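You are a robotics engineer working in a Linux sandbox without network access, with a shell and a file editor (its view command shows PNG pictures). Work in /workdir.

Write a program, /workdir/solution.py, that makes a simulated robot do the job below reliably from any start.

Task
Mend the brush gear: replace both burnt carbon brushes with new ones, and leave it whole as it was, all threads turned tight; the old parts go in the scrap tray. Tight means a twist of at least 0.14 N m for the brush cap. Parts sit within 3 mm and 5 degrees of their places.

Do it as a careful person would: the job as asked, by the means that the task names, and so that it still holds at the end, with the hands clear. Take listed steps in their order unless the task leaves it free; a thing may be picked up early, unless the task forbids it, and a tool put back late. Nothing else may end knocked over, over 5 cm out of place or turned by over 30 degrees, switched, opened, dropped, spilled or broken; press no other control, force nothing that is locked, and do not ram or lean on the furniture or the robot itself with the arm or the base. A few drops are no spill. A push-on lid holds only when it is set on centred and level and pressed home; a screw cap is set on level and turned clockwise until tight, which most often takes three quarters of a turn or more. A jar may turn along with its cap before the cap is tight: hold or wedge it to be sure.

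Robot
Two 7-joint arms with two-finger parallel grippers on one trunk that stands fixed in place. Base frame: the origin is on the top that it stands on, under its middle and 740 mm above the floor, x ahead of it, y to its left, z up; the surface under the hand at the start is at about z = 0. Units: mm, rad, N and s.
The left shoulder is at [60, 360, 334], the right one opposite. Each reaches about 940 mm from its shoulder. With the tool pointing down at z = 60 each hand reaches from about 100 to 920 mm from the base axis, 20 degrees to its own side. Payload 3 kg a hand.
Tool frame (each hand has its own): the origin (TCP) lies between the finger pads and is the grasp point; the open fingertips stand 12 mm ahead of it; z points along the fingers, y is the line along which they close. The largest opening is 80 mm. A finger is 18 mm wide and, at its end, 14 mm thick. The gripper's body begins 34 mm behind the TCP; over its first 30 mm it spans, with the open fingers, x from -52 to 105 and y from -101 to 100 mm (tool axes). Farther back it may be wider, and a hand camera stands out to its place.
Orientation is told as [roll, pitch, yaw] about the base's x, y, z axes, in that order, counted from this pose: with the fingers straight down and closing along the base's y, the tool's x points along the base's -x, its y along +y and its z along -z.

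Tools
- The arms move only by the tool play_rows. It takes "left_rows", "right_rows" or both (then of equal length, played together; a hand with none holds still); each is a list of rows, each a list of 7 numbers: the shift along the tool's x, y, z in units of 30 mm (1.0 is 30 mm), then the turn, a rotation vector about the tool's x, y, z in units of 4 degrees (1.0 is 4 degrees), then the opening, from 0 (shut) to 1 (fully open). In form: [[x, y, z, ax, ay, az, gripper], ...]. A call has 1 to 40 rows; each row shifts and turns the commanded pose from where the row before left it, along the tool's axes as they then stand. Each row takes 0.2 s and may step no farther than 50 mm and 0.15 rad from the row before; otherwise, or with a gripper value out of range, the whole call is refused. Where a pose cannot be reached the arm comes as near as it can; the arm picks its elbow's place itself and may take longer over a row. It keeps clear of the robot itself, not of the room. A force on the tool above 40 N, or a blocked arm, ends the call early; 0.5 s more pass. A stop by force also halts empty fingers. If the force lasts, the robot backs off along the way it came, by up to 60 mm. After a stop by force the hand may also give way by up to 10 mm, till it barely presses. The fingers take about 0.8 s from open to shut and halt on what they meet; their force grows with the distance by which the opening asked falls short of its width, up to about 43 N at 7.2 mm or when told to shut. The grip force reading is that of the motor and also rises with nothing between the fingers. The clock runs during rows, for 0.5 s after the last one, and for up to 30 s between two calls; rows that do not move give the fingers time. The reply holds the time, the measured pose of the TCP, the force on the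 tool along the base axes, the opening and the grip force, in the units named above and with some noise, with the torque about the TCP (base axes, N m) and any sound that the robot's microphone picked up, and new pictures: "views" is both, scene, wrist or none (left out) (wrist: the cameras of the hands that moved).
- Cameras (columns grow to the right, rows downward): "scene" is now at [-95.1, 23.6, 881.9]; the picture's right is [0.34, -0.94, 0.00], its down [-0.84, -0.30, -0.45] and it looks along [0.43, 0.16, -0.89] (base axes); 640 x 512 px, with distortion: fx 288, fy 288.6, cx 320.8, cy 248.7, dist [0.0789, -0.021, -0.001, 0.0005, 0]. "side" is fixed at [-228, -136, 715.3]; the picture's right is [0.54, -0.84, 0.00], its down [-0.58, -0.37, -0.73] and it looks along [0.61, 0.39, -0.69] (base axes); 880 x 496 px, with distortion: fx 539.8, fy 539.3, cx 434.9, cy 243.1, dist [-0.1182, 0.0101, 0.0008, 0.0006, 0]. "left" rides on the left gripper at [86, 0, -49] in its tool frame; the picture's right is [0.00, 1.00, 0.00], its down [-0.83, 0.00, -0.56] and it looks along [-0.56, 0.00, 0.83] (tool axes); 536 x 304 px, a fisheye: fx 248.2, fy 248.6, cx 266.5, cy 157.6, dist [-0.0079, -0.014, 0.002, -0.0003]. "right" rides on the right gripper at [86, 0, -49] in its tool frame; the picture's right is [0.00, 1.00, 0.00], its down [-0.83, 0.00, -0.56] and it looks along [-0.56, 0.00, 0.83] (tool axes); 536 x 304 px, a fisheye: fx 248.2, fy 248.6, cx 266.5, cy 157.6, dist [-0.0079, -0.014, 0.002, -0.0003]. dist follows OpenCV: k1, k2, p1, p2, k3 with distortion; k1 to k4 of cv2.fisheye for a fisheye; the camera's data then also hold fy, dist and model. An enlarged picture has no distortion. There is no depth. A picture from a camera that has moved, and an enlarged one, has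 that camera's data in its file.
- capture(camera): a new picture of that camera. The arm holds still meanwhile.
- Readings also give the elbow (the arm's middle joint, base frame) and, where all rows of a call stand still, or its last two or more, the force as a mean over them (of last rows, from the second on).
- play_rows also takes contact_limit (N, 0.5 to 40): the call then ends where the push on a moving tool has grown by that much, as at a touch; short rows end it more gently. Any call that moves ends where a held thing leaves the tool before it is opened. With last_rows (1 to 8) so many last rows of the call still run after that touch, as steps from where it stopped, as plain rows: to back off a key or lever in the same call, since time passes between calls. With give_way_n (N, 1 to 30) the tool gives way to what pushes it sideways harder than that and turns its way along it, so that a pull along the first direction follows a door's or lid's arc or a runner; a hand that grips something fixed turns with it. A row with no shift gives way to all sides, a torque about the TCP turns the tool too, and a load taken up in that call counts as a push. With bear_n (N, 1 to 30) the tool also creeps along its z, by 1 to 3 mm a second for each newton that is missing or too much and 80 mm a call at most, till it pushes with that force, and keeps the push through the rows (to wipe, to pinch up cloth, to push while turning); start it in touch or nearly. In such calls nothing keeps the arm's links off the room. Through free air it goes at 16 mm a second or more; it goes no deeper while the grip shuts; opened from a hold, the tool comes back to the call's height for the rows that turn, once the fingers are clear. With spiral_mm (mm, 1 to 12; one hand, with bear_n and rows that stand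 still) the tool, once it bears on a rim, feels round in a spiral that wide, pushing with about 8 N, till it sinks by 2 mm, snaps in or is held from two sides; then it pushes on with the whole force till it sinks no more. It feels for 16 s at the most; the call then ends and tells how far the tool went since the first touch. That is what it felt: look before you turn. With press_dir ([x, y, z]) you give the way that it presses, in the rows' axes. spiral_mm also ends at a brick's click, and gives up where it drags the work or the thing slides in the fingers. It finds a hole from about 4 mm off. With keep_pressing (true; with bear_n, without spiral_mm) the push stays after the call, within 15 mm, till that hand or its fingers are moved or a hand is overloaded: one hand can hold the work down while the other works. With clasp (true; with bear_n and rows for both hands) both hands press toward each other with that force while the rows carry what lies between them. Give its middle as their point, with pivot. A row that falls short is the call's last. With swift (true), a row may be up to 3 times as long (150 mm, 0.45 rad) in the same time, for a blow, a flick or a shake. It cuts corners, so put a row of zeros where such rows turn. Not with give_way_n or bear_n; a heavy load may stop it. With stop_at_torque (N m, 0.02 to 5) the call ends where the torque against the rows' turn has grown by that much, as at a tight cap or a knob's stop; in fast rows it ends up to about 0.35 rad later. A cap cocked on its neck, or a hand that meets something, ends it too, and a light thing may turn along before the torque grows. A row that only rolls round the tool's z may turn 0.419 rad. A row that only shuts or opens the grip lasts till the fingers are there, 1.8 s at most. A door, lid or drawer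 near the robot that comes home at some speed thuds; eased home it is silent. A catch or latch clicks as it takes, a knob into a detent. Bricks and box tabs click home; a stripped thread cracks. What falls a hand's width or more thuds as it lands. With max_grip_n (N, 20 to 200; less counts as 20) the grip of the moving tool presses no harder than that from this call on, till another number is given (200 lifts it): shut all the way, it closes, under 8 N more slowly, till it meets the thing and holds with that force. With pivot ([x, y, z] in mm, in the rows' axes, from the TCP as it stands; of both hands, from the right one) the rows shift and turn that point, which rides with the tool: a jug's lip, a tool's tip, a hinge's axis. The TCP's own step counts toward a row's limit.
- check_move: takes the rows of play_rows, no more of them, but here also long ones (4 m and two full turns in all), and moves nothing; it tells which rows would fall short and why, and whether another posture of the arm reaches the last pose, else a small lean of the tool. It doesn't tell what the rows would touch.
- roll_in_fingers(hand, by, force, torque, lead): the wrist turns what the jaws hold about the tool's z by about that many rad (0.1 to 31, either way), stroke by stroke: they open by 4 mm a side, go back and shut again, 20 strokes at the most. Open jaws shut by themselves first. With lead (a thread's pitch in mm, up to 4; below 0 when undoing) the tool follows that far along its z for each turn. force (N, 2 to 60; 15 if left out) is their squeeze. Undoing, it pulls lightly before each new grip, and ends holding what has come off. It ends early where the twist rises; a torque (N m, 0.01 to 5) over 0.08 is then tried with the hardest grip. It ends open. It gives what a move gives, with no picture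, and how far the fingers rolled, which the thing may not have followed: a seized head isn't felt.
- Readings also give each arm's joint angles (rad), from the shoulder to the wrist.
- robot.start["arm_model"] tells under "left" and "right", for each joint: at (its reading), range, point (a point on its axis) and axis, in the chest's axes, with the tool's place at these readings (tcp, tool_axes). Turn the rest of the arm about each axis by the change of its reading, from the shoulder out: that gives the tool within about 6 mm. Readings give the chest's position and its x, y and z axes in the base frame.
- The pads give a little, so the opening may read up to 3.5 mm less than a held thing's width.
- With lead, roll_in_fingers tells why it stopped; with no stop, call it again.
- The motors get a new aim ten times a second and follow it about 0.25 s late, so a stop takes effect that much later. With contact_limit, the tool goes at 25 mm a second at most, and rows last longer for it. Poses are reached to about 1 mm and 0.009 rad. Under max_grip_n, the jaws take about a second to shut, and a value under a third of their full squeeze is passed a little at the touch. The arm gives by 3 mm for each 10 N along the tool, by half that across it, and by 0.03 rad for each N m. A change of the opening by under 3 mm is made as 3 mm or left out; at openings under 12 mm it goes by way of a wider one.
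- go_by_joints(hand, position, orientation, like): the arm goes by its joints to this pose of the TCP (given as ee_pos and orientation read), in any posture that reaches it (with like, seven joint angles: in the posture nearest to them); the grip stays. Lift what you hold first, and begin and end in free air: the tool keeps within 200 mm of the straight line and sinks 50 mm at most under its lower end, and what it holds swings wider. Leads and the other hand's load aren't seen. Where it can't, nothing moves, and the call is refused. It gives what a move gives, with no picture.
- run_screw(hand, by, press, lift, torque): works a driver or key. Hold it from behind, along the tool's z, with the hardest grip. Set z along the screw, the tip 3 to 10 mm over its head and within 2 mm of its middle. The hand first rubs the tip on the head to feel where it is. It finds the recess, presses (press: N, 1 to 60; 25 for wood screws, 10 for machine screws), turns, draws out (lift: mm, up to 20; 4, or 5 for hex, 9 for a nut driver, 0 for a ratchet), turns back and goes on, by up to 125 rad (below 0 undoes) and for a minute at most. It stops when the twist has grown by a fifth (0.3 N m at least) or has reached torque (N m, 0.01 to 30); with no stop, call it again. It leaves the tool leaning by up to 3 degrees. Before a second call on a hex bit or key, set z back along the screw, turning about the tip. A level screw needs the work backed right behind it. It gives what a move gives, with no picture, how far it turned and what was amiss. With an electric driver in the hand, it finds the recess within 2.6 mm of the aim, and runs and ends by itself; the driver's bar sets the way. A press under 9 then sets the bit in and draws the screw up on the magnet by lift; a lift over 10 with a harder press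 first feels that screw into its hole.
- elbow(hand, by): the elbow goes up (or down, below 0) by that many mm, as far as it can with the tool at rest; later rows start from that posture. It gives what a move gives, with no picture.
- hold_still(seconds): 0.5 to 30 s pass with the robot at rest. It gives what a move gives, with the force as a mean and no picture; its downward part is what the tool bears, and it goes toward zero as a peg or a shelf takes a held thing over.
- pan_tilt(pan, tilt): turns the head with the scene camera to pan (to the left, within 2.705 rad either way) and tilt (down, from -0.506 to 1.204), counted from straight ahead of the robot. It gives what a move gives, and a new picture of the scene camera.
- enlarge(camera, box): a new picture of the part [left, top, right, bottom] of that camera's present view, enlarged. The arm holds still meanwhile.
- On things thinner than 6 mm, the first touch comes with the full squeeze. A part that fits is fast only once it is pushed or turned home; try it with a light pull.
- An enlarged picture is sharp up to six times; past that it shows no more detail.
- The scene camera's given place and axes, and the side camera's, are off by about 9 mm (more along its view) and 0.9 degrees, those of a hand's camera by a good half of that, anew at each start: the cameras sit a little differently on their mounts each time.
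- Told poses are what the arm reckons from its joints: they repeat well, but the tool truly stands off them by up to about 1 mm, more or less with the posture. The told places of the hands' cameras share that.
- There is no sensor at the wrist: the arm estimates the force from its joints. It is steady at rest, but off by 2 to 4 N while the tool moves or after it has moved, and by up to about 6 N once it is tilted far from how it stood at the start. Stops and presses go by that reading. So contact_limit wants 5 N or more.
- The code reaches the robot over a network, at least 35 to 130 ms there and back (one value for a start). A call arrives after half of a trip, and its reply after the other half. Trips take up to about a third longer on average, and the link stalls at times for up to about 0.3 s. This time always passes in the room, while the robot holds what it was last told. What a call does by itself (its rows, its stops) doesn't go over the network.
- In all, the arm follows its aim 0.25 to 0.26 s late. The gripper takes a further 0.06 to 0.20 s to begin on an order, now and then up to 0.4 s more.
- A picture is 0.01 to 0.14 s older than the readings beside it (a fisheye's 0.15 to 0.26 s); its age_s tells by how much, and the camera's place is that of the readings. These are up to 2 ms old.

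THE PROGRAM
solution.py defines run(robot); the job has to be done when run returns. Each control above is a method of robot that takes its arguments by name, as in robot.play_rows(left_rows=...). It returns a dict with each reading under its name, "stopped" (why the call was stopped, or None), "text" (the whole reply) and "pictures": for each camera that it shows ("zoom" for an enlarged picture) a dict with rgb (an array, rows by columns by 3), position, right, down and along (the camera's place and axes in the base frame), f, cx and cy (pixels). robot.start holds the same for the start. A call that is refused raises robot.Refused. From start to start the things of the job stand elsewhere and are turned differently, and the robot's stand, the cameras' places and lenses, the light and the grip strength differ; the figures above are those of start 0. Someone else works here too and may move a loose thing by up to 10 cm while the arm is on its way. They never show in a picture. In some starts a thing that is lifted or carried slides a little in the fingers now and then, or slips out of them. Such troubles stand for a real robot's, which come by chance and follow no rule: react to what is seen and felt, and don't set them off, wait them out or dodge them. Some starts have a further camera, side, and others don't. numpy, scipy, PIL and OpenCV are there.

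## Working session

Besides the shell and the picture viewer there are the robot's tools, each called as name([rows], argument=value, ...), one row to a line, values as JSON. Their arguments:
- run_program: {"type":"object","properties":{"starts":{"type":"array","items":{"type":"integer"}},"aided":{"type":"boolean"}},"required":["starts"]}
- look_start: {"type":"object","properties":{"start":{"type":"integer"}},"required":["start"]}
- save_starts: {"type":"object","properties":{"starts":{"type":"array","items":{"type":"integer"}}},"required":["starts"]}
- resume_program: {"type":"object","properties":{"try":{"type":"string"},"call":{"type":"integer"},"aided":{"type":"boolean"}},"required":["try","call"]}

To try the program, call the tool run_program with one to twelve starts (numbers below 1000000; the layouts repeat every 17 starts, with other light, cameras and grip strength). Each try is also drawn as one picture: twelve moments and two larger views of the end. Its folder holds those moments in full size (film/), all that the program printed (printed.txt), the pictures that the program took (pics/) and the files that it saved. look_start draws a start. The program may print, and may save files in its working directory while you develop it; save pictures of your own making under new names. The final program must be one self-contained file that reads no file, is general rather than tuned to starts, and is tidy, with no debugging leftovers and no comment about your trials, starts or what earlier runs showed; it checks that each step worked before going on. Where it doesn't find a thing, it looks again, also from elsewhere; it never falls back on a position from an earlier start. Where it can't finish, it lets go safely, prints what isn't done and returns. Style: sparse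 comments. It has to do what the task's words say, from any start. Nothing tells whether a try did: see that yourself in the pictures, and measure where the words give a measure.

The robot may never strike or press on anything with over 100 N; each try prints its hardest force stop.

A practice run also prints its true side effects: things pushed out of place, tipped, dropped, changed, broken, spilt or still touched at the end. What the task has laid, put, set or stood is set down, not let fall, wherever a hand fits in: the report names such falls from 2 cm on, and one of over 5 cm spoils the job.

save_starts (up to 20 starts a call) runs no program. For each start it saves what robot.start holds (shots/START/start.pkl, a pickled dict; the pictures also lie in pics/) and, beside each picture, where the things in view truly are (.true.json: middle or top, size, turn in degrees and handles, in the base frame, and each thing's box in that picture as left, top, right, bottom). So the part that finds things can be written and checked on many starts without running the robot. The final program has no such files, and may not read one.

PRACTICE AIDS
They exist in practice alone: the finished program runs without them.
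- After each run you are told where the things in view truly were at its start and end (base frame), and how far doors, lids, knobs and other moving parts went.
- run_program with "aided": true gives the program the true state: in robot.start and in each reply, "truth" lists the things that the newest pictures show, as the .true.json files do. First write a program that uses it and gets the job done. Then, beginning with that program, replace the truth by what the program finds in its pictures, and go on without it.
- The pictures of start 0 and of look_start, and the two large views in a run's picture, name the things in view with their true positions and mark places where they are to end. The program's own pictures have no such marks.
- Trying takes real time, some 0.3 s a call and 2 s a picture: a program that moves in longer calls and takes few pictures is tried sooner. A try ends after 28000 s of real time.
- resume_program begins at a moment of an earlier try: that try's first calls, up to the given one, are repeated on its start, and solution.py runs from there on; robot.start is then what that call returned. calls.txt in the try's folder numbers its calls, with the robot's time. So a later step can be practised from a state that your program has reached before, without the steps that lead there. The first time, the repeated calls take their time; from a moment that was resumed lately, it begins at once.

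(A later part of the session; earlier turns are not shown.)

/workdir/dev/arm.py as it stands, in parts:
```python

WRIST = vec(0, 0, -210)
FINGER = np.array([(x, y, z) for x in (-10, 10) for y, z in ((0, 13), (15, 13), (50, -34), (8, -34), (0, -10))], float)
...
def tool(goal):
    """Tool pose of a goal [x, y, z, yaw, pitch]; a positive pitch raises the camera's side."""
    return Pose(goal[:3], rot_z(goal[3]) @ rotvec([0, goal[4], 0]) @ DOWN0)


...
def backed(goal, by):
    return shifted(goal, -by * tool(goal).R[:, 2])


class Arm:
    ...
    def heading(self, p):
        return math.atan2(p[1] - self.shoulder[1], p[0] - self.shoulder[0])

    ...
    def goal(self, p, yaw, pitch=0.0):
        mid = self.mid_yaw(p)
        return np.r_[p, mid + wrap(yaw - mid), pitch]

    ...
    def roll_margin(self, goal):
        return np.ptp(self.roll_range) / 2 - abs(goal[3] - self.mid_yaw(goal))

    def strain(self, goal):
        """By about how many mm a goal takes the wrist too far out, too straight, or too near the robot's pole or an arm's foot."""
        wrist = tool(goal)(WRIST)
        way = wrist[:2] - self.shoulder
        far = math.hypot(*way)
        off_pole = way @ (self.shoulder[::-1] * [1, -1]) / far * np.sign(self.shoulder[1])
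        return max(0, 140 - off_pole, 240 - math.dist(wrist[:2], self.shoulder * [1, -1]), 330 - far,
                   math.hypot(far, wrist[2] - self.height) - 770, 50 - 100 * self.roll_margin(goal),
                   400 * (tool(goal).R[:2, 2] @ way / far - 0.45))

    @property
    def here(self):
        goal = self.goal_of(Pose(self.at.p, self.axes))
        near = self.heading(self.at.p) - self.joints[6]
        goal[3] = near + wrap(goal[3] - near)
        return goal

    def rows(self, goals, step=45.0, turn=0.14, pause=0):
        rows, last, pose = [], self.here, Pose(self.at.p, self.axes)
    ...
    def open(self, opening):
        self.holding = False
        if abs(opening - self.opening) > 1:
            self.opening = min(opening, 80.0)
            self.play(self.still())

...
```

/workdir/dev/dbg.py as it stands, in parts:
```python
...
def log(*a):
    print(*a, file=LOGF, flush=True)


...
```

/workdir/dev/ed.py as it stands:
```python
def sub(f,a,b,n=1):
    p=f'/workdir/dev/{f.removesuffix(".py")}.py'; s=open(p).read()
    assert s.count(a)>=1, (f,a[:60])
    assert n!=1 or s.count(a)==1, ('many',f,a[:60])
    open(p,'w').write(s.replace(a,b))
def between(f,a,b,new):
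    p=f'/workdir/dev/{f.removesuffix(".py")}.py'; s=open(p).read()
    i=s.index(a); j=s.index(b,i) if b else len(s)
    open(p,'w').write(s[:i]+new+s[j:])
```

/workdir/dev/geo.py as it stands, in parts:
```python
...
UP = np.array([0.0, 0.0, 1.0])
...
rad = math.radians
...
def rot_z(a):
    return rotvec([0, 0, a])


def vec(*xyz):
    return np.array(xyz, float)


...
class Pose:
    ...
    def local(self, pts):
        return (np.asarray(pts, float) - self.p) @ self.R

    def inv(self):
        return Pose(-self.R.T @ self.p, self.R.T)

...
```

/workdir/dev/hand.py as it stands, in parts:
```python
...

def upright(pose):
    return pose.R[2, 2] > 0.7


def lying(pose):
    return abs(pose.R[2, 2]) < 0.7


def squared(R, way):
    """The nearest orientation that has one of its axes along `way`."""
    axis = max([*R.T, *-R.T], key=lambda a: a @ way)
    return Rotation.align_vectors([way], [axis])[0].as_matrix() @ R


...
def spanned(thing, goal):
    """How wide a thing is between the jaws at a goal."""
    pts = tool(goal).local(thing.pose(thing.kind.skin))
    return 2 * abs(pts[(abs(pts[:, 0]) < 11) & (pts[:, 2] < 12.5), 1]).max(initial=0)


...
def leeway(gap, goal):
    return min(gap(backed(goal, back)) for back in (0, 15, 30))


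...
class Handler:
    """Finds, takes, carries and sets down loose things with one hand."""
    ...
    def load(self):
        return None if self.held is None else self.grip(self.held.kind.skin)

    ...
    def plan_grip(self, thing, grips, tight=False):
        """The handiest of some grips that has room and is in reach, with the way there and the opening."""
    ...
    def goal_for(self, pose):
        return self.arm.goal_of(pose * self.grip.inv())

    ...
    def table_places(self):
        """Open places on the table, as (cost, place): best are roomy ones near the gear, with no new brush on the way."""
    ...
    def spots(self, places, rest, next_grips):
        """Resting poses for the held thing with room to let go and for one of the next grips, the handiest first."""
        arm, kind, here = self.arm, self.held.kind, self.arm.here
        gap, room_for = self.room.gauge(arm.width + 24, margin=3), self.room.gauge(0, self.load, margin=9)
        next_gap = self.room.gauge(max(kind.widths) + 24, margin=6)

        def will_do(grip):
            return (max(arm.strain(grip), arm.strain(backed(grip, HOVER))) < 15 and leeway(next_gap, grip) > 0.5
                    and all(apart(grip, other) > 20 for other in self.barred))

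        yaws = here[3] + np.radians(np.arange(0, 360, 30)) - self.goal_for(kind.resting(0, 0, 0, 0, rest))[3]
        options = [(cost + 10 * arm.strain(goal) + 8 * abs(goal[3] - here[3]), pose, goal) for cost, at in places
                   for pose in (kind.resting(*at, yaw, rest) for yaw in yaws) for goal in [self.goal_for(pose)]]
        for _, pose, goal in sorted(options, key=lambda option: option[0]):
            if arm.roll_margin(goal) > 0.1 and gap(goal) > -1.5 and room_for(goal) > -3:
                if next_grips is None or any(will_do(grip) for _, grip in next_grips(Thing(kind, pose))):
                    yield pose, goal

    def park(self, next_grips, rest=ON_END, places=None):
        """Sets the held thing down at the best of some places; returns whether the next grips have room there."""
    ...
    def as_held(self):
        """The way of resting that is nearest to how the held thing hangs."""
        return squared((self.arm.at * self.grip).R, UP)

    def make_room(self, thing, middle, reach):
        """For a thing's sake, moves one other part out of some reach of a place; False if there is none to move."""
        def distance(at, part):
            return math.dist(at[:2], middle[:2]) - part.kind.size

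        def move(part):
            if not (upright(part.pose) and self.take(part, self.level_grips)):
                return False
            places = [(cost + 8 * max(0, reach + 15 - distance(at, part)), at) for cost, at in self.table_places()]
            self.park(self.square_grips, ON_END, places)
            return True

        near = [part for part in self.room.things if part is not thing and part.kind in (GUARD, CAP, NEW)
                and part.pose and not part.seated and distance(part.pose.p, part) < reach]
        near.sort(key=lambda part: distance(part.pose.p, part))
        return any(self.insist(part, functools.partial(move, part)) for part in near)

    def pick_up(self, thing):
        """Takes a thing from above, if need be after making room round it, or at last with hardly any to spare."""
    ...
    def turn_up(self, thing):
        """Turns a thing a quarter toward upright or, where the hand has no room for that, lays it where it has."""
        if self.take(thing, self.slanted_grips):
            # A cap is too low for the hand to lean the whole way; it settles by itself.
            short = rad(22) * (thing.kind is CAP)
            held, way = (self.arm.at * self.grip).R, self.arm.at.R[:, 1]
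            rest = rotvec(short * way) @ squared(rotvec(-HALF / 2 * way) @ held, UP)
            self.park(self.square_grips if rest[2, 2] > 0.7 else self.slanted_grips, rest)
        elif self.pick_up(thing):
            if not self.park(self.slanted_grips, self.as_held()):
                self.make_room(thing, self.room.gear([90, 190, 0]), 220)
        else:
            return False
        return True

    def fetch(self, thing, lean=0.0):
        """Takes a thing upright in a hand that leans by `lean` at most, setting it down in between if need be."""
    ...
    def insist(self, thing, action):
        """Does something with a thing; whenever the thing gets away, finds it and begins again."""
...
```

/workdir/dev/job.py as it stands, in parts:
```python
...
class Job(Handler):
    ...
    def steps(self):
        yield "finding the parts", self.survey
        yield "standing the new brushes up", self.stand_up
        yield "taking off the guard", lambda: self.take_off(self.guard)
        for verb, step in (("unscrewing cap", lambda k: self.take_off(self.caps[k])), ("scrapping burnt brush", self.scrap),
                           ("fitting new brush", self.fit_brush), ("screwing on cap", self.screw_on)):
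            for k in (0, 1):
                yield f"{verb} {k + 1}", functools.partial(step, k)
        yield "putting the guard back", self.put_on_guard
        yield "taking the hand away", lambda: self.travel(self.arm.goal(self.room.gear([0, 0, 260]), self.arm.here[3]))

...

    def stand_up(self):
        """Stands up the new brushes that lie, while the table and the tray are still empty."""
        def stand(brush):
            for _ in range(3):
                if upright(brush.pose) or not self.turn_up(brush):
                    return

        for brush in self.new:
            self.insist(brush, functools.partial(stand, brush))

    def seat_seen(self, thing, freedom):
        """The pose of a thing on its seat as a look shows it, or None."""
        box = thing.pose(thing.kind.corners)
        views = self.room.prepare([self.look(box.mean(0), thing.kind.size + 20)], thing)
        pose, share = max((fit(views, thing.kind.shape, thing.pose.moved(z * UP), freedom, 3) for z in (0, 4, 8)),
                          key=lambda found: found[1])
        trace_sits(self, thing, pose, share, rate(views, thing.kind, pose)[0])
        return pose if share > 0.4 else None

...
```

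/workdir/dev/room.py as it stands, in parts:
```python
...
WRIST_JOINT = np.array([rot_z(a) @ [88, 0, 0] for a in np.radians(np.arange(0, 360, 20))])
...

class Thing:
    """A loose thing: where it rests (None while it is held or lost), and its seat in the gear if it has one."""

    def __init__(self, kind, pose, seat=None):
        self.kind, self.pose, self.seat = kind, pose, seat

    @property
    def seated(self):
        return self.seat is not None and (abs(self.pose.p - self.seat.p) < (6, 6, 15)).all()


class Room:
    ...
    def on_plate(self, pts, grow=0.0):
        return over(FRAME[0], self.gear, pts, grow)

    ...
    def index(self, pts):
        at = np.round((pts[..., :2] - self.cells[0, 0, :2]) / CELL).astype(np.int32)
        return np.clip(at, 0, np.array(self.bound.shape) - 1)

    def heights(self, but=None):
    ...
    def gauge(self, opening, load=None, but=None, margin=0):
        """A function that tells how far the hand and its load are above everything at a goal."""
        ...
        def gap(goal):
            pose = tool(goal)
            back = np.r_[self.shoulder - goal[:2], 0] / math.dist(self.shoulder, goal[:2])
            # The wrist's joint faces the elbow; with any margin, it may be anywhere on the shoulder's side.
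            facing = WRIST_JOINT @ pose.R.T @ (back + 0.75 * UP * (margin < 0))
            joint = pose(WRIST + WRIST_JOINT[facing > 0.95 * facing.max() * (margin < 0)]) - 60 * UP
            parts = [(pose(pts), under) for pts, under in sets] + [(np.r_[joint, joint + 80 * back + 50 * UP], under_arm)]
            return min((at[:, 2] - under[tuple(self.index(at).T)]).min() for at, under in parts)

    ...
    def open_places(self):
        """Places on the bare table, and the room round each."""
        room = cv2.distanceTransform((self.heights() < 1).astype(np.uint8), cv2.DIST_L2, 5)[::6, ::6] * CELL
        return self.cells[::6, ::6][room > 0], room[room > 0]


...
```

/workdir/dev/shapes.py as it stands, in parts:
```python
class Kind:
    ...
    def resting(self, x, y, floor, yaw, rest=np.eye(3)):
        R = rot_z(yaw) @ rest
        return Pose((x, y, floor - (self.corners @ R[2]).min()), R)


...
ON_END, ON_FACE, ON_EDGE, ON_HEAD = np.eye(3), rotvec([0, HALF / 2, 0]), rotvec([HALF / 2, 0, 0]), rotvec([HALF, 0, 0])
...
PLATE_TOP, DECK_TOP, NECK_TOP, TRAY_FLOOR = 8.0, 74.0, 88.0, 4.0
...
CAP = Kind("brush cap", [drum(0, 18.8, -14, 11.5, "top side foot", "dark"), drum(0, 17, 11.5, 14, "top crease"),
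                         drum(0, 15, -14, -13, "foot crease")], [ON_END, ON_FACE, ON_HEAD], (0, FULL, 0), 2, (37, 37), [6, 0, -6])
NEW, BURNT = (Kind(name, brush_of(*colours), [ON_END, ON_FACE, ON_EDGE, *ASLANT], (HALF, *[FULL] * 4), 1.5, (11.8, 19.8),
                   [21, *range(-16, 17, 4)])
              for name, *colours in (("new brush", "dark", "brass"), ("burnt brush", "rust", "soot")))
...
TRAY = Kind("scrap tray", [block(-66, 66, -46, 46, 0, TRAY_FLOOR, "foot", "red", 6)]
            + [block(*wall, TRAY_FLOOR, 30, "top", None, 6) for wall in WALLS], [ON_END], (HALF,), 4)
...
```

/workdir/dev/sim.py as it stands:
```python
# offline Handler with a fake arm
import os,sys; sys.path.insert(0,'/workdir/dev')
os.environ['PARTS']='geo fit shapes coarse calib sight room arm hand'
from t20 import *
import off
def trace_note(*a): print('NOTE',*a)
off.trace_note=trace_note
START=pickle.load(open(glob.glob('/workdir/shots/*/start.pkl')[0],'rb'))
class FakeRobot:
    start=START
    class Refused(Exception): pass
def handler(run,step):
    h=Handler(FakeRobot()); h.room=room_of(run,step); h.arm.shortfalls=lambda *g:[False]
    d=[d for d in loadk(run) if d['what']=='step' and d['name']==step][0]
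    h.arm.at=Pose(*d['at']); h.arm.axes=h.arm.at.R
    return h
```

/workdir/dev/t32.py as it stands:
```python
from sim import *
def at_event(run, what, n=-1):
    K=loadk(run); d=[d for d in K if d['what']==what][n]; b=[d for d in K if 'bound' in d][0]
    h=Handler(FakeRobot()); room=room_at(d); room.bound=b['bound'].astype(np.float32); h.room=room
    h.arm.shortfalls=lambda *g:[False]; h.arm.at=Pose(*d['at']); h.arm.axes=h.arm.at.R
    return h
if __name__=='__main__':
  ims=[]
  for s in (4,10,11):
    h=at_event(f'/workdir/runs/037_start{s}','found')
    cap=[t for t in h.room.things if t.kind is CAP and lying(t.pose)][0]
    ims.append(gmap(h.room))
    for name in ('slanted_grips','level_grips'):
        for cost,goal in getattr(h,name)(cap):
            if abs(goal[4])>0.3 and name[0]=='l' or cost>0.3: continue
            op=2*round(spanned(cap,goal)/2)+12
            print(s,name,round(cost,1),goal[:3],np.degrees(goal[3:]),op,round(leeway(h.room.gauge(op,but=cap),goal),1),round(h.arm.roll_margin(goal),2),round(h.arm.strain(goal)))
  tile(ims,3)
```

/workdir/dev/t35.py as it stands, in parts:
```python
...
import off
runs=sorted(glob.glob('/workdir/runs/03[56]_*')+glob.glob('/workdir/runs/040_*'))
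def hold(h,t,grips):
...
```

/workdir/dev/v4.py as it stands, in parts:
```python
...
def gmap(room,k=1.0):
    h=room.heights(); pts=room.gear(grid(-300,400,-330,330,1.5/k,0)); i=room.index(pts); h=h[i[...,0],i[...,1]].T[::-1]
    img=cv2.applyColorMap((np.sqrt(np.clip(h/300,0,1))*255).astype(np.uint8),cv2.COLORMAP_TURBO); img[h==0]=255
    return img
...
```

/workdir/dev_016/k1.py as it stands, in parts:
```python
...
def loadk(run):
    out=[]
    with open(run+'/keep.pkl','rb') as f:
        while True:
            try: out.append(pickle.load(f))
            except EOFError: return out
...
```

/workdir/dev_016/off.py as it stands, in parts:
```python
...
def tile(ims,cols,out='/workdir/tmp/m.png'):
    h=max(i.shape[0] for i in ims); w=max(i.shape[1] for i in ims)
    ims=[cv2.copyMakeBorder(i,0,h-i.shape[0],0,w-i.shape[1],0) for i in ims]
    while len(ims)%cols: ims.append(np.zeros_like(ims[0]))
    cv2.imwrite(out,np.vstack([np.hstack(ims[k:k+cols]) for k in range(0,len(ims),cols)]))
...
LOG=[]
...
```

run_program(starts=[65,63,84,83,31,29], aided=true)

```text
start 65: the program ran to its end; ended at 1422 s after 1467 calls; force stops 1, the hardest at 40 N; side effects: none; picture: runs/051_start65/film.png
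truly, at the start (base frame, mm): new carbon brush middle [399.0, 200.0, 6.0], turned -172.0 degrees; new carbon brush middle [164.0, 131.0, 23.0], turned 95.0 degrees; brush guard middle [290.0, 64.0, 104.0], turned -135.0 degrees; scrap top [495.0, 240.0, 4.0], turned -128.0 degrees; yellow coil middle [523.0, 460.0, 12.0], turned -116.0 degrees; leaflet middle [612.0, 7.0, 133.0], turned -143.0 degrees; blue coil middle [590.0, 534.0, 12.0], turned -150.0 degrees; blue coil middle [590.0, 392.0, 12.0], turned -139.0 degrees; red coil middle [654.0, 463.0, 12.0], turned -155.0 degrees; scrap tray middle [495.0, 240.0, 15.0], turned -128.0 degrees; hand nut middle [633.0, 315.0, 8.0], turned -135.0 degrees; connection board middle [721.0, 368.0, 9.0], turned -135.0 degrees
truly, at the end (base frame, mm): new carbon brush middle [232.0, 184.0, 6.0], turned 173.0 degrees; new carbon brush middle [324.0, -68.0, 23.0], turned 65.0 degrees; brush cap middle [287.0, -122.0, 14.0], turned 15.0 degrees; brush cap middle [358.0, -140.0, 14.0], turned 13.0 degrees; brush guard middle [358.0, -230.0, 30.0], turned -45.0 degrees; burnt carbon brush middle [480.0, 220.0, 27.0], turned -135.0 degrees; burnt carbon brush middle [511.0, 262.0, 27.0], turned -105.0 degrees; scrap top [495.0, 240.0, 4.0], turned -128.0 degrees; scrap tray middle [495.0, 240.0, 15.0], turned -128.0 degrees; yellow coil middle [523.0, 460.0, 12.0], turned -116.0 degrees; leaflet middle [612.0, 7.0, 133.0], turned -143.0 degrees; blue coil middle [590.0, 392.0, 12.0], turned -139.0 degrees; hand nut middle [633.0, 315.0, 8.0], turned -135.0 degrees
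<run_path>.Trouble: a new brush cannot be taken squarely

start 63: the program ran to its end; ended at 1759 s after 984 calls; force stops 0; side effects: none; picture: runs/051_start63/film.png
truly, at the start (base frame, mm): new carbon brush middle [296.0, 248.0, 23.0], turned 165.0 degrees; new carbon brush middle [406.0, 158.0, 6.0], turned 85.0 degrees; brush guard middle [290.0, 64.0, 104.0], turned -135.0 degrees; scrap top [484.0, 214.0, 4.0], turned -146.0 degrees; leaflet middle [561.0, -9.0, 133.0], turned -127.0 degrees; yellow coil middle [523.0, 460.0, 12.0], turned -116.0 degrees; blue coil middle [590.0, 392.0, 12.0], turned -139.0 degrees; blue coil middle [590.0, 534.0, 12.0], turned -150.0 degrees; scrap tray middle [484.0, 214.0, 15.0], turned -146.0 degrees; hand nut middle [633.0, 315.0, 8.0], turned -135.0 degrees; red coil middle [654.0, 463.0, 12.0], turned -155.0 degrees
truly, at the end (base frame, mm): new carbon brush middle [296.0, 248.0, 23.0], turned 165.0 degrees; new carbon brush middle [303.0, -103.0, 10.0], turned -142.0 degrees; brush cap middle [248.0, 220.0, 14.0], turned 79.0 degrees; brush cap middle [323.0, 347.0, 14.0], turned -134.0 degrees; brush guard middle [177.0, 129.0, 30.0], turned -105.0 degrees; burnt carbon brush middle [464.0, 200.0, 27.0], turned -135.0 degrees; burnt carbon brush middle [507.0, 230.0, 27.0], turned -135.0 degrees; scrap top [484.0, 215.0, 4.0], turned -146.0 degrees; scrap tray middle [484.0, 215.0, 15.0], turned -146.0 degrees; leaflet middle [561.0, -9.0, 133.0], turned -127.0 degrees; yellow coil middle [523.0, 460.0, 12.0], turned -116.0 degrees
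LOST a part has slipped from the fingers
lost guard [179.1 131.5  36.6] yaw74.7 z[  0.  -0. 100.] 161.6
found guard [178.2 130.3  19.4] yaw75.2 z[  0.   0. 100.] 179.0
LOST a part has slipped from the fingers
lost burnt brush [266.3  39.  108. ] yaw44.9 z[ -0.  -0. 100.] 354.6
found burnt brush [266.6  39.2  83. ] yaw44.9 z[  0.   0. 100.] 373.9
test lane [-23. -86.  60.] 0
lost new brush [330.1  -7.4 120.7] yaw42.6 z[ 25. -28.  93.] 435.0
found new brush [346.  -22.1  10. ] yaw43.2 z[ 68. -73.   0.] 456.7
lane local [ -22. -100.   10.]
LOST a part has slipped from the fingers
lost brush cap [250.2 219.8  42.2] yaw176.9 z[  0.  -0. 100.] 794.0
found brush cap [249.7 220.8  14. ] yaw178.6 z[  0.   0. 100.] 815.0
LOST a part has slipped from the fingers
lost new brush [ 303.5 -103.1   37.9] yaw-137.6 z[-67.  74.   0.] 1019.0
found new brush [ 288.6 -104.5   10. ] yaw-143.3 z[-60.  80.   0.] 1045.3
Stopped: a new brush cannot be taken squarely. Not done: fitting new brush 1, fitting new brush 2, screwing on cap 1, screwing on cap 2, putting the guard back, taking the hand away.

start 84: the program ran to its end; ended at 999 s after 562 calls; force stops 0; side effects: none; picture: runs/051_start84/film.png
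truly, at the start (base frame, mm): new carbon brush middle [154.0, 131.0, 23.0], turned -133.0 degrees; new carbon brush middle [326.0, -24.0, 23.0], turned 0.0 degrees; brush guard middle [290.0, 64.0, 104.0], turned -135.0 degrees; scrap top [487.0, 162.0, 4.0], turned -129.0 degrees; leaflet middle [539.0, -44.0, 133.0], turned -135.0 degrees; yellow coil middle [523.0, 460.0, 12.0], turned -116.0 degrees; blue coil middle [590.0, 392.0, 12.0], turned -139.0 degrees; hand nut middle [633.0, 315.0, 8.0], turned -135.0 degrees; red coil middle [654.0, 463.0, 12.0], turned -155.0 degrees; blue coil middle [590.0, 534.0, 12.0], turned -150.0 degrees; scrap tray middle [487.0, 162.0, 15.0], turned -129.0 degrees; connection board middle [721.0, 368.0, 9.0], turned -135.0 degrees
truly, at the end (base frame, mm): new carbon brush middle [154.0, 131.0, 23.0], turned -133.0 degrees; new carbon brush middle [284.0, 276.0, 6.0], turned 108.0 degrees; brush cap middle [305.0, 329.0, 14.0], turned -134.0 degrees; brush cap middle [269.0, -105.0, 14.0], turned 106.0 degrees; brush guard middle [233.0, 167.0, 30.0], turned -136.0 degrees; burnt carbon brush middle [472.0, 141.0, 27.0], turned -135.0 degrees; burnt carbon brush middle [504.0, 181.0, 27.0], turned -135.0 degrees; scrap top [487.0, 163.0, 4.0], turned -129.0 degrees; scrap tray middle [487.0, 163.0, 15.0], turned -129.0 degrees; leaflet middle [539.0, -44.0, 133.0], turned -135.0 degrees
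test lane [ 12. -99.  60.] 0
lost new brush [362.8   6.3 121. ] yaw-42.0 z[ 28. -25.  93.] 341.2
found new brush [377.9  -8.9   6. ] yaw-42.4 z[ 74. -67.   0.] 362.4
lane local [  12. -112.    6.]
Stopped: a new brush cannot be taken squarely. Not done: fitting new brush 1, fitting new brush 2, screwing on cap 1, screwing on cap 2, putting the guard back, taking the hand away.

start 83: the program ran to its end; ended at 645 s after 439 calls; force stops 0; side effects: none; picture: runs/051_start83/film.png
truly, at the start (base frame, mm): new carbon brush middle [382.0, -24.0, 23.0], turned -84.0 degrees; new carbon brush middle [241.0, 256.0, 23.0], turned 0.0 degrees; brush guard middle [290.0, 64.0, 104.0], turned -135.0 degrees; scrap top [490.0, 194.0, 4.0], turned -147.0 degrees; leaflet middle [556.0, -63.0, 133.0], turned -142.0 degrees; yellow coil middle [523.0, 460.0, 12.0], turned -116.0 degrees; blue coil middle [590.0, 392.0, 12.0], turned -139.0 degrees; scrap tray middle [490.0, 194.0, 15.0], turned -147.0 degrees; hand nut middle [633.0, 315.0, 8.0], turned -135.0 degrees; red coil middle [654.0, 463.0, 12.0], turned -155.0 degrees; blue coil middle [590.0, 534.0, 12.0], turned -150.0 degrees
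truly, at the end (base frame, mm): new carbon brush middle [315.0, 88.0, 81.0], turned 45.0 degrees; new carbon brush middle [265.0, 39.0, 81.0], turned 46.0 degrees; brush guard middle [290.0, 64.0, 104.0], turned -135.0 degrees; burnt carbon brush middle [471.0, 180.0, 27.0], turned -135.0 degrees; burnt carbon brush middle [514.0, 208.0, 27.0], turned -135.0 degrees; scrap top [490.0, 194.0, 4.0], turned -147.0 degrees; leaflet middle [556.0, -63.0, 133.0], turned -142.0 degrees; scrap tray middle [490.0, 194.0, 15.0], turned -147.0 degrees
CLINGS
CLINGS
LOST a part has slipped from the fingers
lost new brush [380.4 -23.9 114.8] yaw91.9 z[ -0.  -0. 100.] 301.7
found new brush [382.2 -23.5  23. ] yaw82.6 z[  0.   0. 100.] 326.4
test lane [ 45. -97.  60.] 0
lost new brush [386.   32.  120.9] yaw35.0 z[ 21. -30.  93.] 350.9
found new brush [382.1  36.5  23. ] yaw35.4 z[  0.   0. 100.] 372.0
lane local [ 47. -84.  23.]
slid guard 606.2
MISS guard
end 645.4

start 31: the program ran to its end; ended at 471 s after 315 calls; force stops 0; side effects: pressed on wallx- with the arm or base; picture: runs/051_start31/film.png
truly, at the start (base frame, mm): new carbon brush middle [399.0, 200.0, 6.0], turned -172.0 degrees; new carbon brush middle [164.0, 131.0, 23.0], turned 95.0 degrees; brush guard middle [290.0, 64.0, 104.0], turned -135.0 degrees; scrap top [495.0, 240.0, 4.0], turned -128.0 degrees; leaflet middle [612.0, 7.0, 133.0], turned -143.0 degrees; yellow coil middle [523.0, 460.0, 12.0], turned -116.0 degrees; blue coil middle [590.0, 392.0, 12.0], turned -139.0 degrees; blue coil middle [590.0, 534.0, 12.0], turned -150.0 degrees; red coil middle [654.0, 463.0, 12.0], turned -155.0 degrees; hand nut middle [633.0, 315.0, 8.0], turned -135.0 degrees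; scrap tray middle [495.0, 240.0, 15.0], turned -128.0 degrees; connection board middle [721.0, 368.0, 9.0], turned -135.0 degrees
truly, at the end (base frame, mm): new carbon brush middle [230.0, -235.0, 10.0], turned -43.0 degrees; new carbon brush middle [164.0, 131.0, 23.0], turned 95.0 degrees; brush cap middle [213.0, 185.0, 14.0], turned 165.0 degrees; brush cap middle [297.0, 313.0, 14.0], turned -134.0 degrees; brush guard middle [266.0, 239.0, 30.0], turned -45.0 degrees; burnt carbon brush middle [480.0, 218.0, 27.0], turned -135.0 degrees; burnt carbon brush middle [513.0, 259.0, 27.0], turned -135.0 degrees; scrap top [495.0, 240.0, 4.0], turned -128.0 degrees
test lane [ 39. -93.  60.] 1
lost new brush [377.2  29.9 122.1] yaw43.1 z[ 26. -27.  93.] 355.9
found new brush [398.5  20.1  10. ] yaw52.2 z[ 79. -61.   0.] 376.5
lane local [  47. -107.   10.]
Stopped: there is no way to where the hand is needed. Not done: fitting new brush 1, fitting new brush 2, screwing on cap 1, screwing on cap 2, putting the guard back, taking the hand away.

start 29: the program ran to its end; ended at 1020 s after 675 calls; force stops 0; side effects: none; picture: runs/051_start29/film.png
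truly, at the start (base frame, mm): new carbon brush middle [296.0, 248.0, 23.0], turned 165.0 degrees; new carbon brush middle [406.0, 158.0, 6.0], turned 85.0 degrees; brush guard middle [290.0, 64.0, 104.0], turned -135.0 degrees; scrap top [484.0, 214.0, 4.0], turned -146.0 degrees; blue coil middle [590.0, 392.0, 12.0], turned -139.0 degrees; yellow coil middle [523.0, 460.0, 12.0], turned -116.0 degrees; leaflet middle [561.0, -9.0, 133.0], turned -127.0 degrees; red coil middle [654.0, 463.0, 12.0], turned -155.0 degrees; hand nut middle [633.0, 315.0, 8.0], turned -135.0 degrees; blue coil middle [590.0, 534.0, 12.0], turned -150.0 degrees; connection board middle [721.0, 368.0, 9.0], turned -135.0 degrees; scrap tray middle [484.0, 214.0, 15.0], turned -146.0 degrees
truly, at the end (base frame, mm): new carbon brush middle [265.0, 39.0, 81.0], turned -135.0 degrees; new carbon brush middle [315.0, 88.0, 81.0], turned -135.0 degrees; brush guard middle [290.0, 64.0, 104.0], turned -135.0 degrees; burnt carbon brush middle [463.0, 200.0, 27.0], turned -135.0 degrees; burnt carbon brush middle [506.0, 229.0, 27.0], turned -135.0 degrees; scrap top [484.0, 214.0, 4.0], turned -146.0 degrees; leaflet middle [561.0, -9.0, 133.0], turned -127.0 degrees; scrap tray middle [484.0, 214.0, 15.0], turned -146.0 degrees
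test lane [  7. -85.  60.] 0
lost new brush [350.6  13.5 120.6] yaw41.4 z[ 24. -28.  93.] 388.8
found new brush [367.5  -7.4  10. ] yaw41.4 z[ 66. -75.   0.] 430.2
lane local [   5. -104.   10.]
end 1019.6
```

```bash
cd /workdir && cat > sh.sh <<'E'
# sh.sh run from n : compact planning view
grep -E "^(STEP|GLANCE|NOTE|LOST|FOUND|REVIEWED|    short|.*SHUN)" runs/$1/log.txt | sed -n "/$2/,\$p" | sed 's/ -> .* TRUE/ T/; s/z\[ *-\?0\. *-\?0\. *100\.\]//g; s/  */ /g; s/\.0\b//g; s/the arm would meet the//; s/short by//; s/row [0-9, ]* (/(/; s/ n0 .* e\[/ e[/; s/; an.*//; s/; no .*//' | cut -c1-110 | awk '/short/{n++; if(n>'${4:-2}') next} !/short/{n=0} {print}' | head -${3:-40}
E
bash sh.sh 051_start65 "STEP standing" 44 2
```

```text
STEP standing the new brushes up 50.2 call 45
NOTE grips 0
NOTE grips 22
GLANCE 52 new brush [397.3 201.3 6. ] yaw82 z[14. 99. 0.] T [399, 200, 6] yaw-172 tilt90
NOTE grips 1
 short [([191, 201, 16], 52, 48)] (row 3:  other arm;  7 mm and 0.332 rad
 short [([191, 201, 16], 52, 48)] (row 10:  robot's body;  43 mm and 0 rad
 t108 e[ 127. -259. 637.] j0.3 SHUN
 short [([191, 201, 16], 52, 48)] (row 4:  robot's body;  76 mm and 0 rad
 short [([191, 201, 16], 52, 48)] (row 4:  robot's body;  3 mm and 0 rad
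NOTE grips 515
GLANCE 80 new brush [178. 184. 6.] yaw0 z[62. 79. -0.] T [177, 183, 6] yaw-128 tilt90
 short [([178, 202, 61], 22, 0)] (row 2:  robot's body;  13 mm and 0.367 rad
 short [([178, 202, 61], 22, 0)] (row 5:  robot's body;  73 mm and 0 rad
 t128.2 e[ 131. -261. 637.] j0.4 SHUN
 short [([178, 202, 61], 22, 0)] (row 4:  robot's body;  73 mm and 0 rad
 short [([178, 202, 61], 22, 0)] (row 4:  robot's body;  71 mm and 0 rad
 t131 e[ 131. -261. 637.] j0.4 SHUN
 short [([196, 220, 61], 22, 0)] (row 4:  robot's body;  71 mm and 0 rad
 short [([196, 220, 61], 22, 0)] (row 4:  robot's body;  71 mm and 0 rad
 t134.2 e[ 131. -261. 637.] j0.4 SHUN
 short [([142, 202, 61], 22, 0)] (row 4:  robot's body;  78 mm and 0 rad
 short [([142, 202, 61], 22, 0)] (row 3:  robot's body;  25 mm and 0 rad
 t136.9 e[ 131. -261. 637.] j0.4 SHUN
 short [([160, 220, 61], 22, 0)] (row 4:  robot's body;  78 mm and 0 rad
 short [([160, 220, 61], 22, 0)] (row 3:  robot's body;  26 mm and 0 rad
 t139.6 e[ 131. -261. 637.] j0.4 SHUN
 short [([196, 256, 61], 22, 0)] (row 4:  robot's body;  78 mm and 0 rad
 short [([196, 256, 61], 22, 0)] (row 3:  robot's body;  17 mm and 0 rad
 t142.2 e[ 131. -261. 637.] j0.4 SHUN
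 short [([178, 238, 61], 22, 0)] (row 4:  robot's body;  78 mm and 0 rad
 short [([178, 238, 61], 22, 0)] (row 3:  robot's body;  25 mm and 0 rad
 t146.6 e[ 130. -260. 637.] j0.4 SHUN
 short [([232, 328, 61], -8, 0)] (row 3:  other arm;  9 mm and 0 rad
 short [([232, 328, 61], -8, 0)] (row 4:  robot's body;  61 mm and 0 rad
 t149.4 e[ 130. -260. 637.] j0.4 SHUN
 short [([196, 274, 61], -8, 0)] (row 3:  other arm;  64 mm and 0 rad
 short [([196, 274, 61], -8, 0)] (row 3:  robot's body;  39 mm and 0 rad
 t155.7 e[ 130. -260. 637.] j0.4 SHUN
 short [([214, 310, 61], -8, 0)] (row 3:  other arm;  55 mm and 0 rad
 short [([214, 310, 61], -8, 0)] (row 4:  robot's body;  59 mm and 0 rad
 t158.5 e[ 130. -260. 637.] j0.4 SHUN
 short [([214, 346, 61], -8, 0)] (row 2:  other arm;  15 mm and 0 rad
 short [([214, 346, 61], -8, 0)] (row 5:  robot's body;  89 mm and 0 rad
```

```bash
cd /workdir && bash sh.sh 051_start84 "TEST LANE" 44 1; echo; grep -v "^    s" runs/051_start31/log.txt | grep -B3 -A3 -m1 "leant\|hardest" | cut -c1-200
```

```text
NOTE TEST LANE [368.6 1.2 60. -0.7 0.4] 0
LOST new brush [362.8 6.3 121. ] yaw-42 z[ 28. -25. 93.] TRUE [160, 76, 23] yaw151 tilt0 
FOUND new brush [377.9 -8.9 6. ] yaw-42.4 z[ 74. -67. 0.] TRUE [378, -8, 6] yaw138 tilt90 
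NOTE review brush cap [ 268. -104. 14.] 0.7219375995831333
NOTE grips 0
NOTE grips 0
NOTE grips 12
GLANCE 246 new brush [377.9 -8.9 6. ] yaw-42.4 z[ 74. -67. 0.] T [378, -8, 6] yaw138 tilt90
NOTE grips 28
GLANCE 264 guard [232. 184. 19.4] yaw74.9 T [232, 183, 30] yaw-105 tilt0
NOTE grips 0
NOTE grips 174
GLANCE 280 new brush [286. 274. 6.] yaw39 z[95. 31. -0.] T [286, 274, 6] yaw18 tilt90
NOTE grips 16
GLANCE 299 guard [232. 166. 19.4] yaw44.7 T [232, 167, 30] yaw-135 tilt0
NOTE grips 0
NOTE grips 192
GLANCE 314 new brush [286. 274. 6.] yaw-165 z[-30. 95. -0.] T [290, 277, 6] yaw107 tilt90
NOTE grips 16
GLANCE 330 guard [232. 166. 19.4] yaw44.8 T [233, 166, 30] yaw-135 tilt0
NOTE grips 0
NOTE grips 190
GLANCE 345 new brush [286. 274. 6.] yaw-171.8 z[-31. 95. 0.] T [286, 277, 6] yaw107 tilt90
NOTE grips 16
GLANCE 361 guard [232. 166. 19.4] yaw44.8 T [233, 166, 30] yaw-135 tilt0
NOTE grips 0
NOTE grips 192
GLANCE 376 new brush [286. 274. 6.] yaw-55.7 z[-30. 95. 0.] T [286, 277, 6] yaw108 tilt90
NOTE grips 16
GLANCE 392 guard [232. 166. 19.4] yaw44.8 T [233, 167, 30] yaw-135 tilt0
NOTE grips 0
NOTE grips 186
GLANCE 407 new brush [286. 274. 6.] yaw8 z[-31. 95. -0.] T [287, 276, 6] yaw108 tilt90
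NOTE grips 16
GLANCE 424 guard [232. 166. 19.4] yaw44.7 T [233, 167, 30] yaw-135 tilt0
NOTE grips 0
NOTE grips 186
GLANCE 439 new brush [286. 274. 6.] yaw18.4 z[-31. 95. 0.] T [286, 275, 6] yaw108 tilt90
NOTE grips 16
GLANCE 455 guard [232. 166. 19.4] yaw44.9 T [233, 167, 30] yaw-135 tilt0
NOTE grips 0
NOTE grips 194
GLANCE 470 new brush [286. 274. 6.] yaw4.2 z[-30. 95. 0.] T [282, 274, 6] yaw113 tilt90
NOTE grips 16

  t450.0 n5 p[344.  -37.1 195.5] y-15.2 p18.0 w12.1 f[-1.1  0.6  0.4] tz-0.08 e[ 117. -321.  653.] j-0.7 
  t451.6 n5 p[ 275.9 -150.6  195.1] y22.3 p18.1 w12.1 f[-0.9 -1.2 -0.4] tz-0.13 e[  96. -451.  646.] j-0.7 
  t454.5 n5 p[ 221.3 -242.   195.1] y52.3 p18.1 w12.1 f[-1.4 -1.8  1.1] tz-0.07 e[  79. -607.  547.] j-0.9 
  t457.5 n5 p[ 218.4 -247.9  188.6] y51.7 p19.2 w12.1 f[-2.  -1.4 -0.2] tz0.0 e[  83. -610.  543.] j-0.9  right hand out of reach, approached as far as the arm can: row 2 (row 2: the arm would meet th
  t458.3 n4 p[ 218.3 -247.9  188.5] y51.7 p19.2 w12.1 f[-1.7 -1.5  0.3] tz-0.02 e[  83. -610.  543.] j-0.9  right hand out of reach, approached as far as the arm can: row 1 (row 1: the arm would meet 
  t460.2 n6 p[ 219.  -247.   188.3] y51.5 p19.1 w12.1 f[-1.3 -2.6 -0.2] tz-0.04 e[  83. -609.  544.] j-0.9  the right forearm leant on something, up to 39 N stopped in row 2 (right hand): the arm was 
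  t461.0 n4 p[ 219.  -247.   188.3] y51.5 p19.1 w12.1 f[-1.5 -2.6 -0.2] tz-0.04 e[  83. -609.  544.] j-0.9  right hand out of reach, approached as far as the arm can: row 1 (row 1: the arm would meet 
```

```bash
cd /workdir/dev && python - <<'E'
from ed import *
between('arm','    def strain(self, goal):','    @property','''    def strain(self, goal):
        """By about how many mm a goal takes the hand too far out, too straight, or too near the robot's pole or an arm's foot."""
        pose, other_foot = tool(goal), self.shoulder * [1, -1]
        wrist = pose(WRIST)
        way = wrist[:2] - self.shoulder
        far = math.hypot(*way)
        off_pole = way @ other_foot[::-1] / far * -np.sign(self.shoulder[1])
        off_foot = np.linalg.norm(pose(HAND_ENDS)[:, :2] - other_foot, axis=1).min()
        return max(0, 140 - off_pole, 240 - math.dist(wrist[:2], other_foot), 4 * (120 - off_foot), 330 - far,
                   math.hypot(far, wrist[2] - self.height) - 770, 50 - 100 * self.roll_margin(goal),
                   400 * (pose.R[:2, 2] @ way / far - 0.45))

''')
sub('arm',"WRIST = vec(0, 0, -210)","WRIST, HAND_ENDS = vec(0, 0, -210), np.array([(0, -101, -40), (0, 101, -40), (112, 0, -65)], float)")
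between('room',"            # The wrist's joint faces the elbow","            parts = [","""            # The wrist's joint faces the elbow, give or take the elbow's drift.
            facing = WRIST_JOINT @ pose.R.T @ (back + 0.75 * UP)
            joint = pose(WRIST + WRIST_JOINT[facing > (0.95 if margin < 0 else 0.6) * facing.max()]) - 60 * UP
""")
E
cat > t49.py <<'E'
from t32 import *
h=Handler(FakeRobot()); a=h.arm
print([round(a.strain(np.r_[x,y,16,0,0])) for x,y in ((120,140),(160,140),(280,320),(280,380))])
A=pickle.load(open('/workdir/runs/050_start65/out.pkl','rb'))
S=np.array([(max(a.strain(g),a.strain(backed(g,48))),r!='.') for g,s,r in A])
for lo,hi in ((-1,0),(0,5),(5,15),(15,25),(25,40),(40,999)): m=(S[:,0]>lo)&(S[:,0]<=hi); print(lo,hi,m.sum(),S[m,1].sum())
runs={}
for r in sorted(glob.glob('/workdir/runs/04[0-79]_*')+glob.glob('/workdir/runs/03[56]_*')):
    try:
        K=loadk(r)
        if any(d['what']=='step' and d['name']=='putting the guard back' for d in K): runs[int(r.split('start')[1])%17]=r
    except Exception: pass
pickle.dump(runs,open('/workdir/tmp/runs17.pkl','wb'))
ims=[]
for L,r in sorted(runs.items()):
    h=handler(r,'fitting new brush 1'); room=h.room; a=h.arm
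    img=gmap(room,0.5)
    room.things=[t for t in room.things if t.kind in (TRAY,BURNT)]
    gap=room.gauge(44,margin=6); pts,rm=room.open_places(); n=0
    for at in pts[(rm>30)&(pts[:,0]>80)&(np.linalg.norm(pts-room.gear([0,80,0]),axis=1)<420)]:
        for yaw in np.radians(np.arange(0,360,15)):
            if math.cos(yaw-a.heading(at))<-0.5: continue
            g=a.goal(at+rot_z(yaw)@[21,0,16],yaw,rad(48))
            if a.strain(g)<15 and a.strain(backed(g,48))<15 and a.strain(a.goal(at+13*UP,yaw))<40 and leeway(gap,g)>0.5:
                q=room.gear.local(at); d=rot_z(yaw-room.gear.yaw)[:2,0]; p=((q[0]+300)/3,(330-q[1])/3); n+=1
                cv2.line(img,tuple(map(int,p)),(int(p[0]+6*d[0]),int(p[1]-6*d[1])),(0,0,0),1); cv2.circle(img,tuple(map(int,p)),1,(0,0,255),-1)
    cv2.putText(img,f'L{L} {n}',(4,14),0,0.45,(0,0,0),1); ims.append(img)
tile(ims,6)
E
time python t49.py
```

```text
[38, 11, 19, 41]
-1 0 250 4.0
0 5 10 1.0
5 15 25 0.0
15 25 50 2.0
25 40 81 10.0
40 999 46 31.0
real	1m2.574s
user	1m1.148s
sys	0m0.236s
```

View /workdir/tmp/m.png

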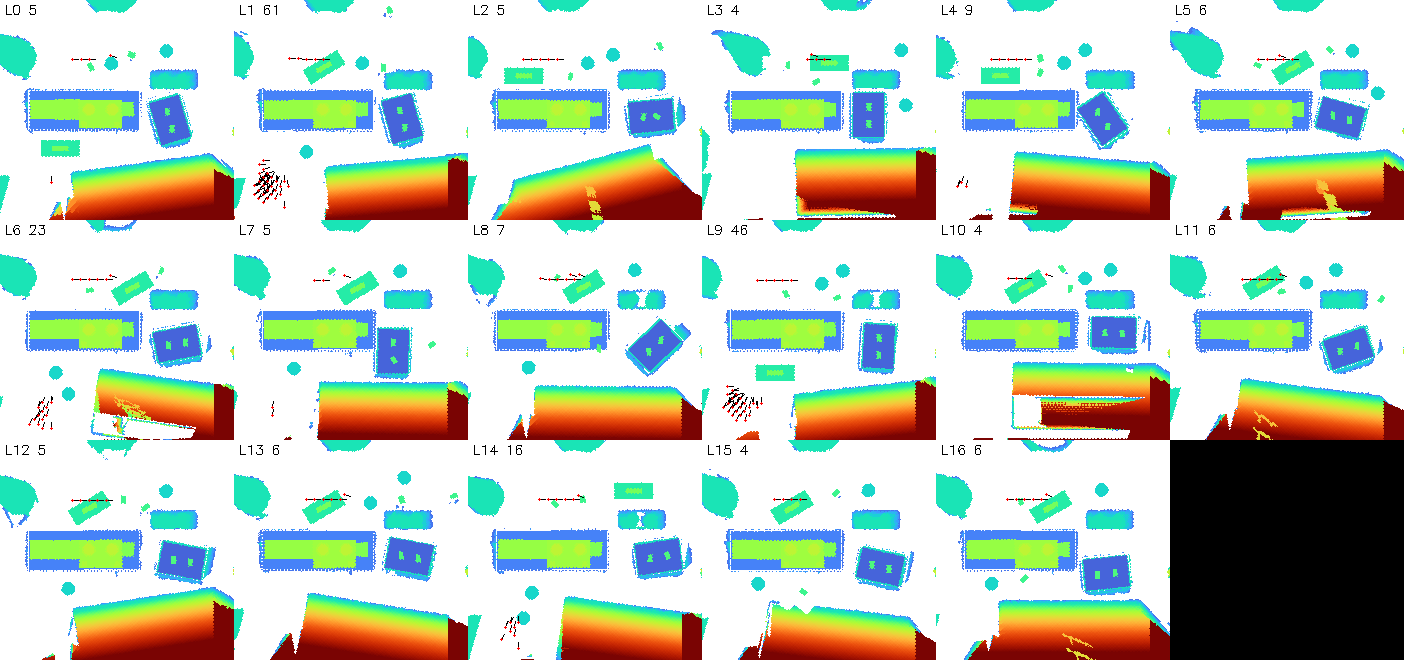

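```bash
cd /workdir/dev && python - <<'E'
from ed import *
sub('room',"""        self.kind, self.pose, self.seat = kind, pose, seat
""","""        self.kind, self.pose, self.seat, self.moves = kind, pose, seat, 0
""")
sub('room',"return self.seat is not None and (abs(self.pose.p - self.seat.p) < (6, 6, 15)).all()","return self.seat is not None and upright(self.pose) and (abs(self.pose.p - self.seat.p) < (6, 6, 15)).all()")
sub('hand','''def upright(pose):
    return pose.R[2, 2] > 0.7


def lying(pose):
    return abs(pose.R[2, 2]) < 0.7


''','')
sub('room','''class Thing:''','''def upright(pose):
    return pose.R[2, 2] > 0.7


def lying(pose):
    return abs(pose.R[2, 2]) < 0.7


class Thing:''')
sub('hand',"""                if next_grips is None or any(will_do(grip) for _, grip in next_grips(Thing(kind, pose))):
""","""                if next_grips is None or arm.strain(goal) < 45 and any(will_do(grip) for _, grip in next_grips(Thing(kind, pose))):
""")
sub('hand',"""            self.park(self.square_grips, ON_END, places)
""","""            self.park(self.square_grips, ON_END, places)
            part.moves += 1
""")
sub('hand',"near.sort(key=lambda part: distance(part.pose.p, part))","near.sort(key=lambda part: (part.moves, distance(part.pose.p, part)))")
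sub('hand',"""            if not self.park(self.slanted_grips, self.as_held()):
""","""            # On top of an open holder, a brush lies clear of all that would be in the way of a slanted hand.
            perches = [(-300, holder([0, 0, NECK_TOP])) for holder in self.room.holders if thing.kind is NEW]
            if not self.park(self.slanted_grips, self.as_held(), perches + self.table_places()):
""")
between('job','    def stand_up(self):','    def seat_seen','''    def lay_out(self):
        """Moves the new brushes that lie to roomy places, while the table and the tray are still empty."""
        def move(brush):
            if not upright(brush.pose) and self.pick_up(brush):
                self.park(self.square_grips, self.as_held())

        for brush in self.new:
            self.insist(brush, functools.partial(move, brush))

''')
sub('job','yield "standing the new brushes up", self.stand_up','yield "laying out the new brushes", self.lay_out')
E
cat > t35.py <<'E'
from t32 import *
# simulate the erecting of a lying brush in crowded rooms, without the robot
import off
off.trace_note=lambda *a:None
trace_note=off.trace_note
runs=pickle.load(open('/workdir/tmp/runs17.pkl','rb'))
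def move(arm,g): arm.at=tool(g); arm.axes=arm.at.R; arm.joints=[0]*6+[arm.heading(g)-g[3]]
def hold(h,t,grips,tight=False):
    plan=h.plan_grip(t,grips,tight)
    if plan is None: return False
    _,goal,_=plan; arm=h.arm; move(arm,goal); arm.width=spanned(t,goal)
    h.held,h.grip,t.pose=t,arm.at.inv()*t.pose,None
    h.askew=False; LOG.append(f'take{"T"*tight} {t.kind.name[:5]} y{math.degrees(goal[3]):.0f}p{math.degrees(goal[4]):.0f}')
    return True
def put(h,pose):
    g=h.goal_for(pose); t=h.held; arm=h.arm
    t.pose=t.kind.resting(*pose.p[:2],pose(t.kind.corners)[:,2].min(),0,squared(pose.R,UP)); h.held=None
    move(arm,backed(g,40)); LOG.append(f'@{pose.p[0]:.0f},{pose.p[1]:.0f},{pose.p[2]:.0f}s{arm.strain(g):.0f}'); return True
rng=np.random.default_rng(int(sys.argv[1])); kind=sys.argv[2]
for L,r in sorted(runs.items())[int(sys.argv[1])%2::2]:
    k=rng.integers(1,3)
    h=handler(r,f'fitting new brush {k}' if kind=='b' else f'screwing on cap {k}')
    for t in h.room.things:
        if t.kind is not TRAY and h.room.on_plate(t.pose.p) and t.pose.p[2]>70: t.seat=t.pose
    h.arm.shortfalls=lambda *g:[max(h.arm.strain(x) for x in g[-2:])>45]
    h.lift_clear=lambda:None; h.visit=lambda g:False
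    h.take=lambda t,g,tight=False:hold(h,t,g,tight); h.set_down=lambda p:put(h,p)
    b=[t for t in h.room.things if t.kind is (NEW if kind=='b' else CAP) and not t.seated][0]
    top=h.room.heights(b)
    while True:
        at=(b.pose.p[:2]+rng.normal(0,35,2)) if rng.random()<0.5 else h.room.gear.p[:2]+rng.normal(0,70,2)
        p=b.kind.resting(*at,0,rng.uniform(0,7),b.kind.rests[rng.integers(1,3)])
        if top[tuple(h.room.index(p(b.kind.skin)).T)].max()<1: break
    b.pose=p; LOG.clear(); t0=time.time()
    try: h.fetch(b,rad(25)*(kind=='b')); res='OK'
    except Trouble as e: res=str(e)
    print(f'L{L}',k,h.room.gear.local(p.p).round().astype(int),res,f'{time.time()-t0:.0f}s',' '.join(LOG)[:170].replace('take ','').replace('new b ',''),flush=True)
E
python t35.py 0 b > ../tmp/o1.txt 2>&1 & python t35.py 1 b > ../tmp/o2.txt 2>&1; wait; cat ../tmp/o1.txt ../tmp/o2.txt | grep -v NOTE
```

```text
L0 2 [123 202   6] OK 5s y89p-12 @264,39,94s0 y-31p48 @160,148,23s44 y149p0
L2 2 [367 187   6] the hand cannot get at a new brush 11s 
L4 2 [ 28 169  10] OK 7s y225p0 @301,74,98s0 y15p48 @322,-176,23s1 y-45p0
L6 1 [ 27 149  10] OK 19s y219p0 @313,89,98s0 y99p48 @124,166,23s0 y159p0
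L8 2 [ 17 203   6] OK 19s y122p-12 @265,37,94s0 y92p48 @88,148,23s0 y212p-12
L10 2 [ 66 200   6] OK 44s y124p-12 @266,38,94s0 brush y115p0 @304,-158,14s13 y124p0 @266,38,94s0 guard y75p0 @142,58,19s12 y124p0 @160,166,6s22 new 
L12 2 [ 33 108  10] OK 13s guard y75p0 @286,382,19s13 y117p12 @264,41,98s0 y-3p48 @178,166,23s29 y237p0
L14 1 [  0 138   6] OK 5s y104p0 @315,90,94s0 y74p48 @160,148,23s5 y134p0
L16 1 [-41 190  10] OK 12s y172p0 @316,88,98s0 y82p48 @106,148,23s0 y142p-12
L1 1 [-49 -80  10] OK 20s brush y121p0 @286,-122,14s2 takeT y-55p35 @351,124,98s0 y65p48 @286,328,23s0 y125p0
L3 2 [-50 125   6] OK 6s y82p18 @195,-32,94s0 y82p48 @376,346,23s0 y52p0
L5 2 [-102   85   10] the hand cannot get at a new brush 11s 
L7 1 [-34 197  10] OK 19s y115p0 @314,90,98s0 y85p48 @106,166,23s0 y145p-12
L9 2 [-13 113  10] OK 8s y-44p0 @299,75,98s0 y-14p48 @340,-176,23s0 y-44p0
L11 2 [ 57 127  10] OK 18s y-34p0 @267,38,98s0 y-4p48 @214,274,23s0 y116p-12
L13 1 [235 158  10] OK 17s y69p0 @316,88,98s0 y69p48 @196,256,23s0 y129p-12
L15 1 [72 88 10] OK 19s y164p12 @314,88,98s0 y74p48 @178,256,23s0 y134p-12
```

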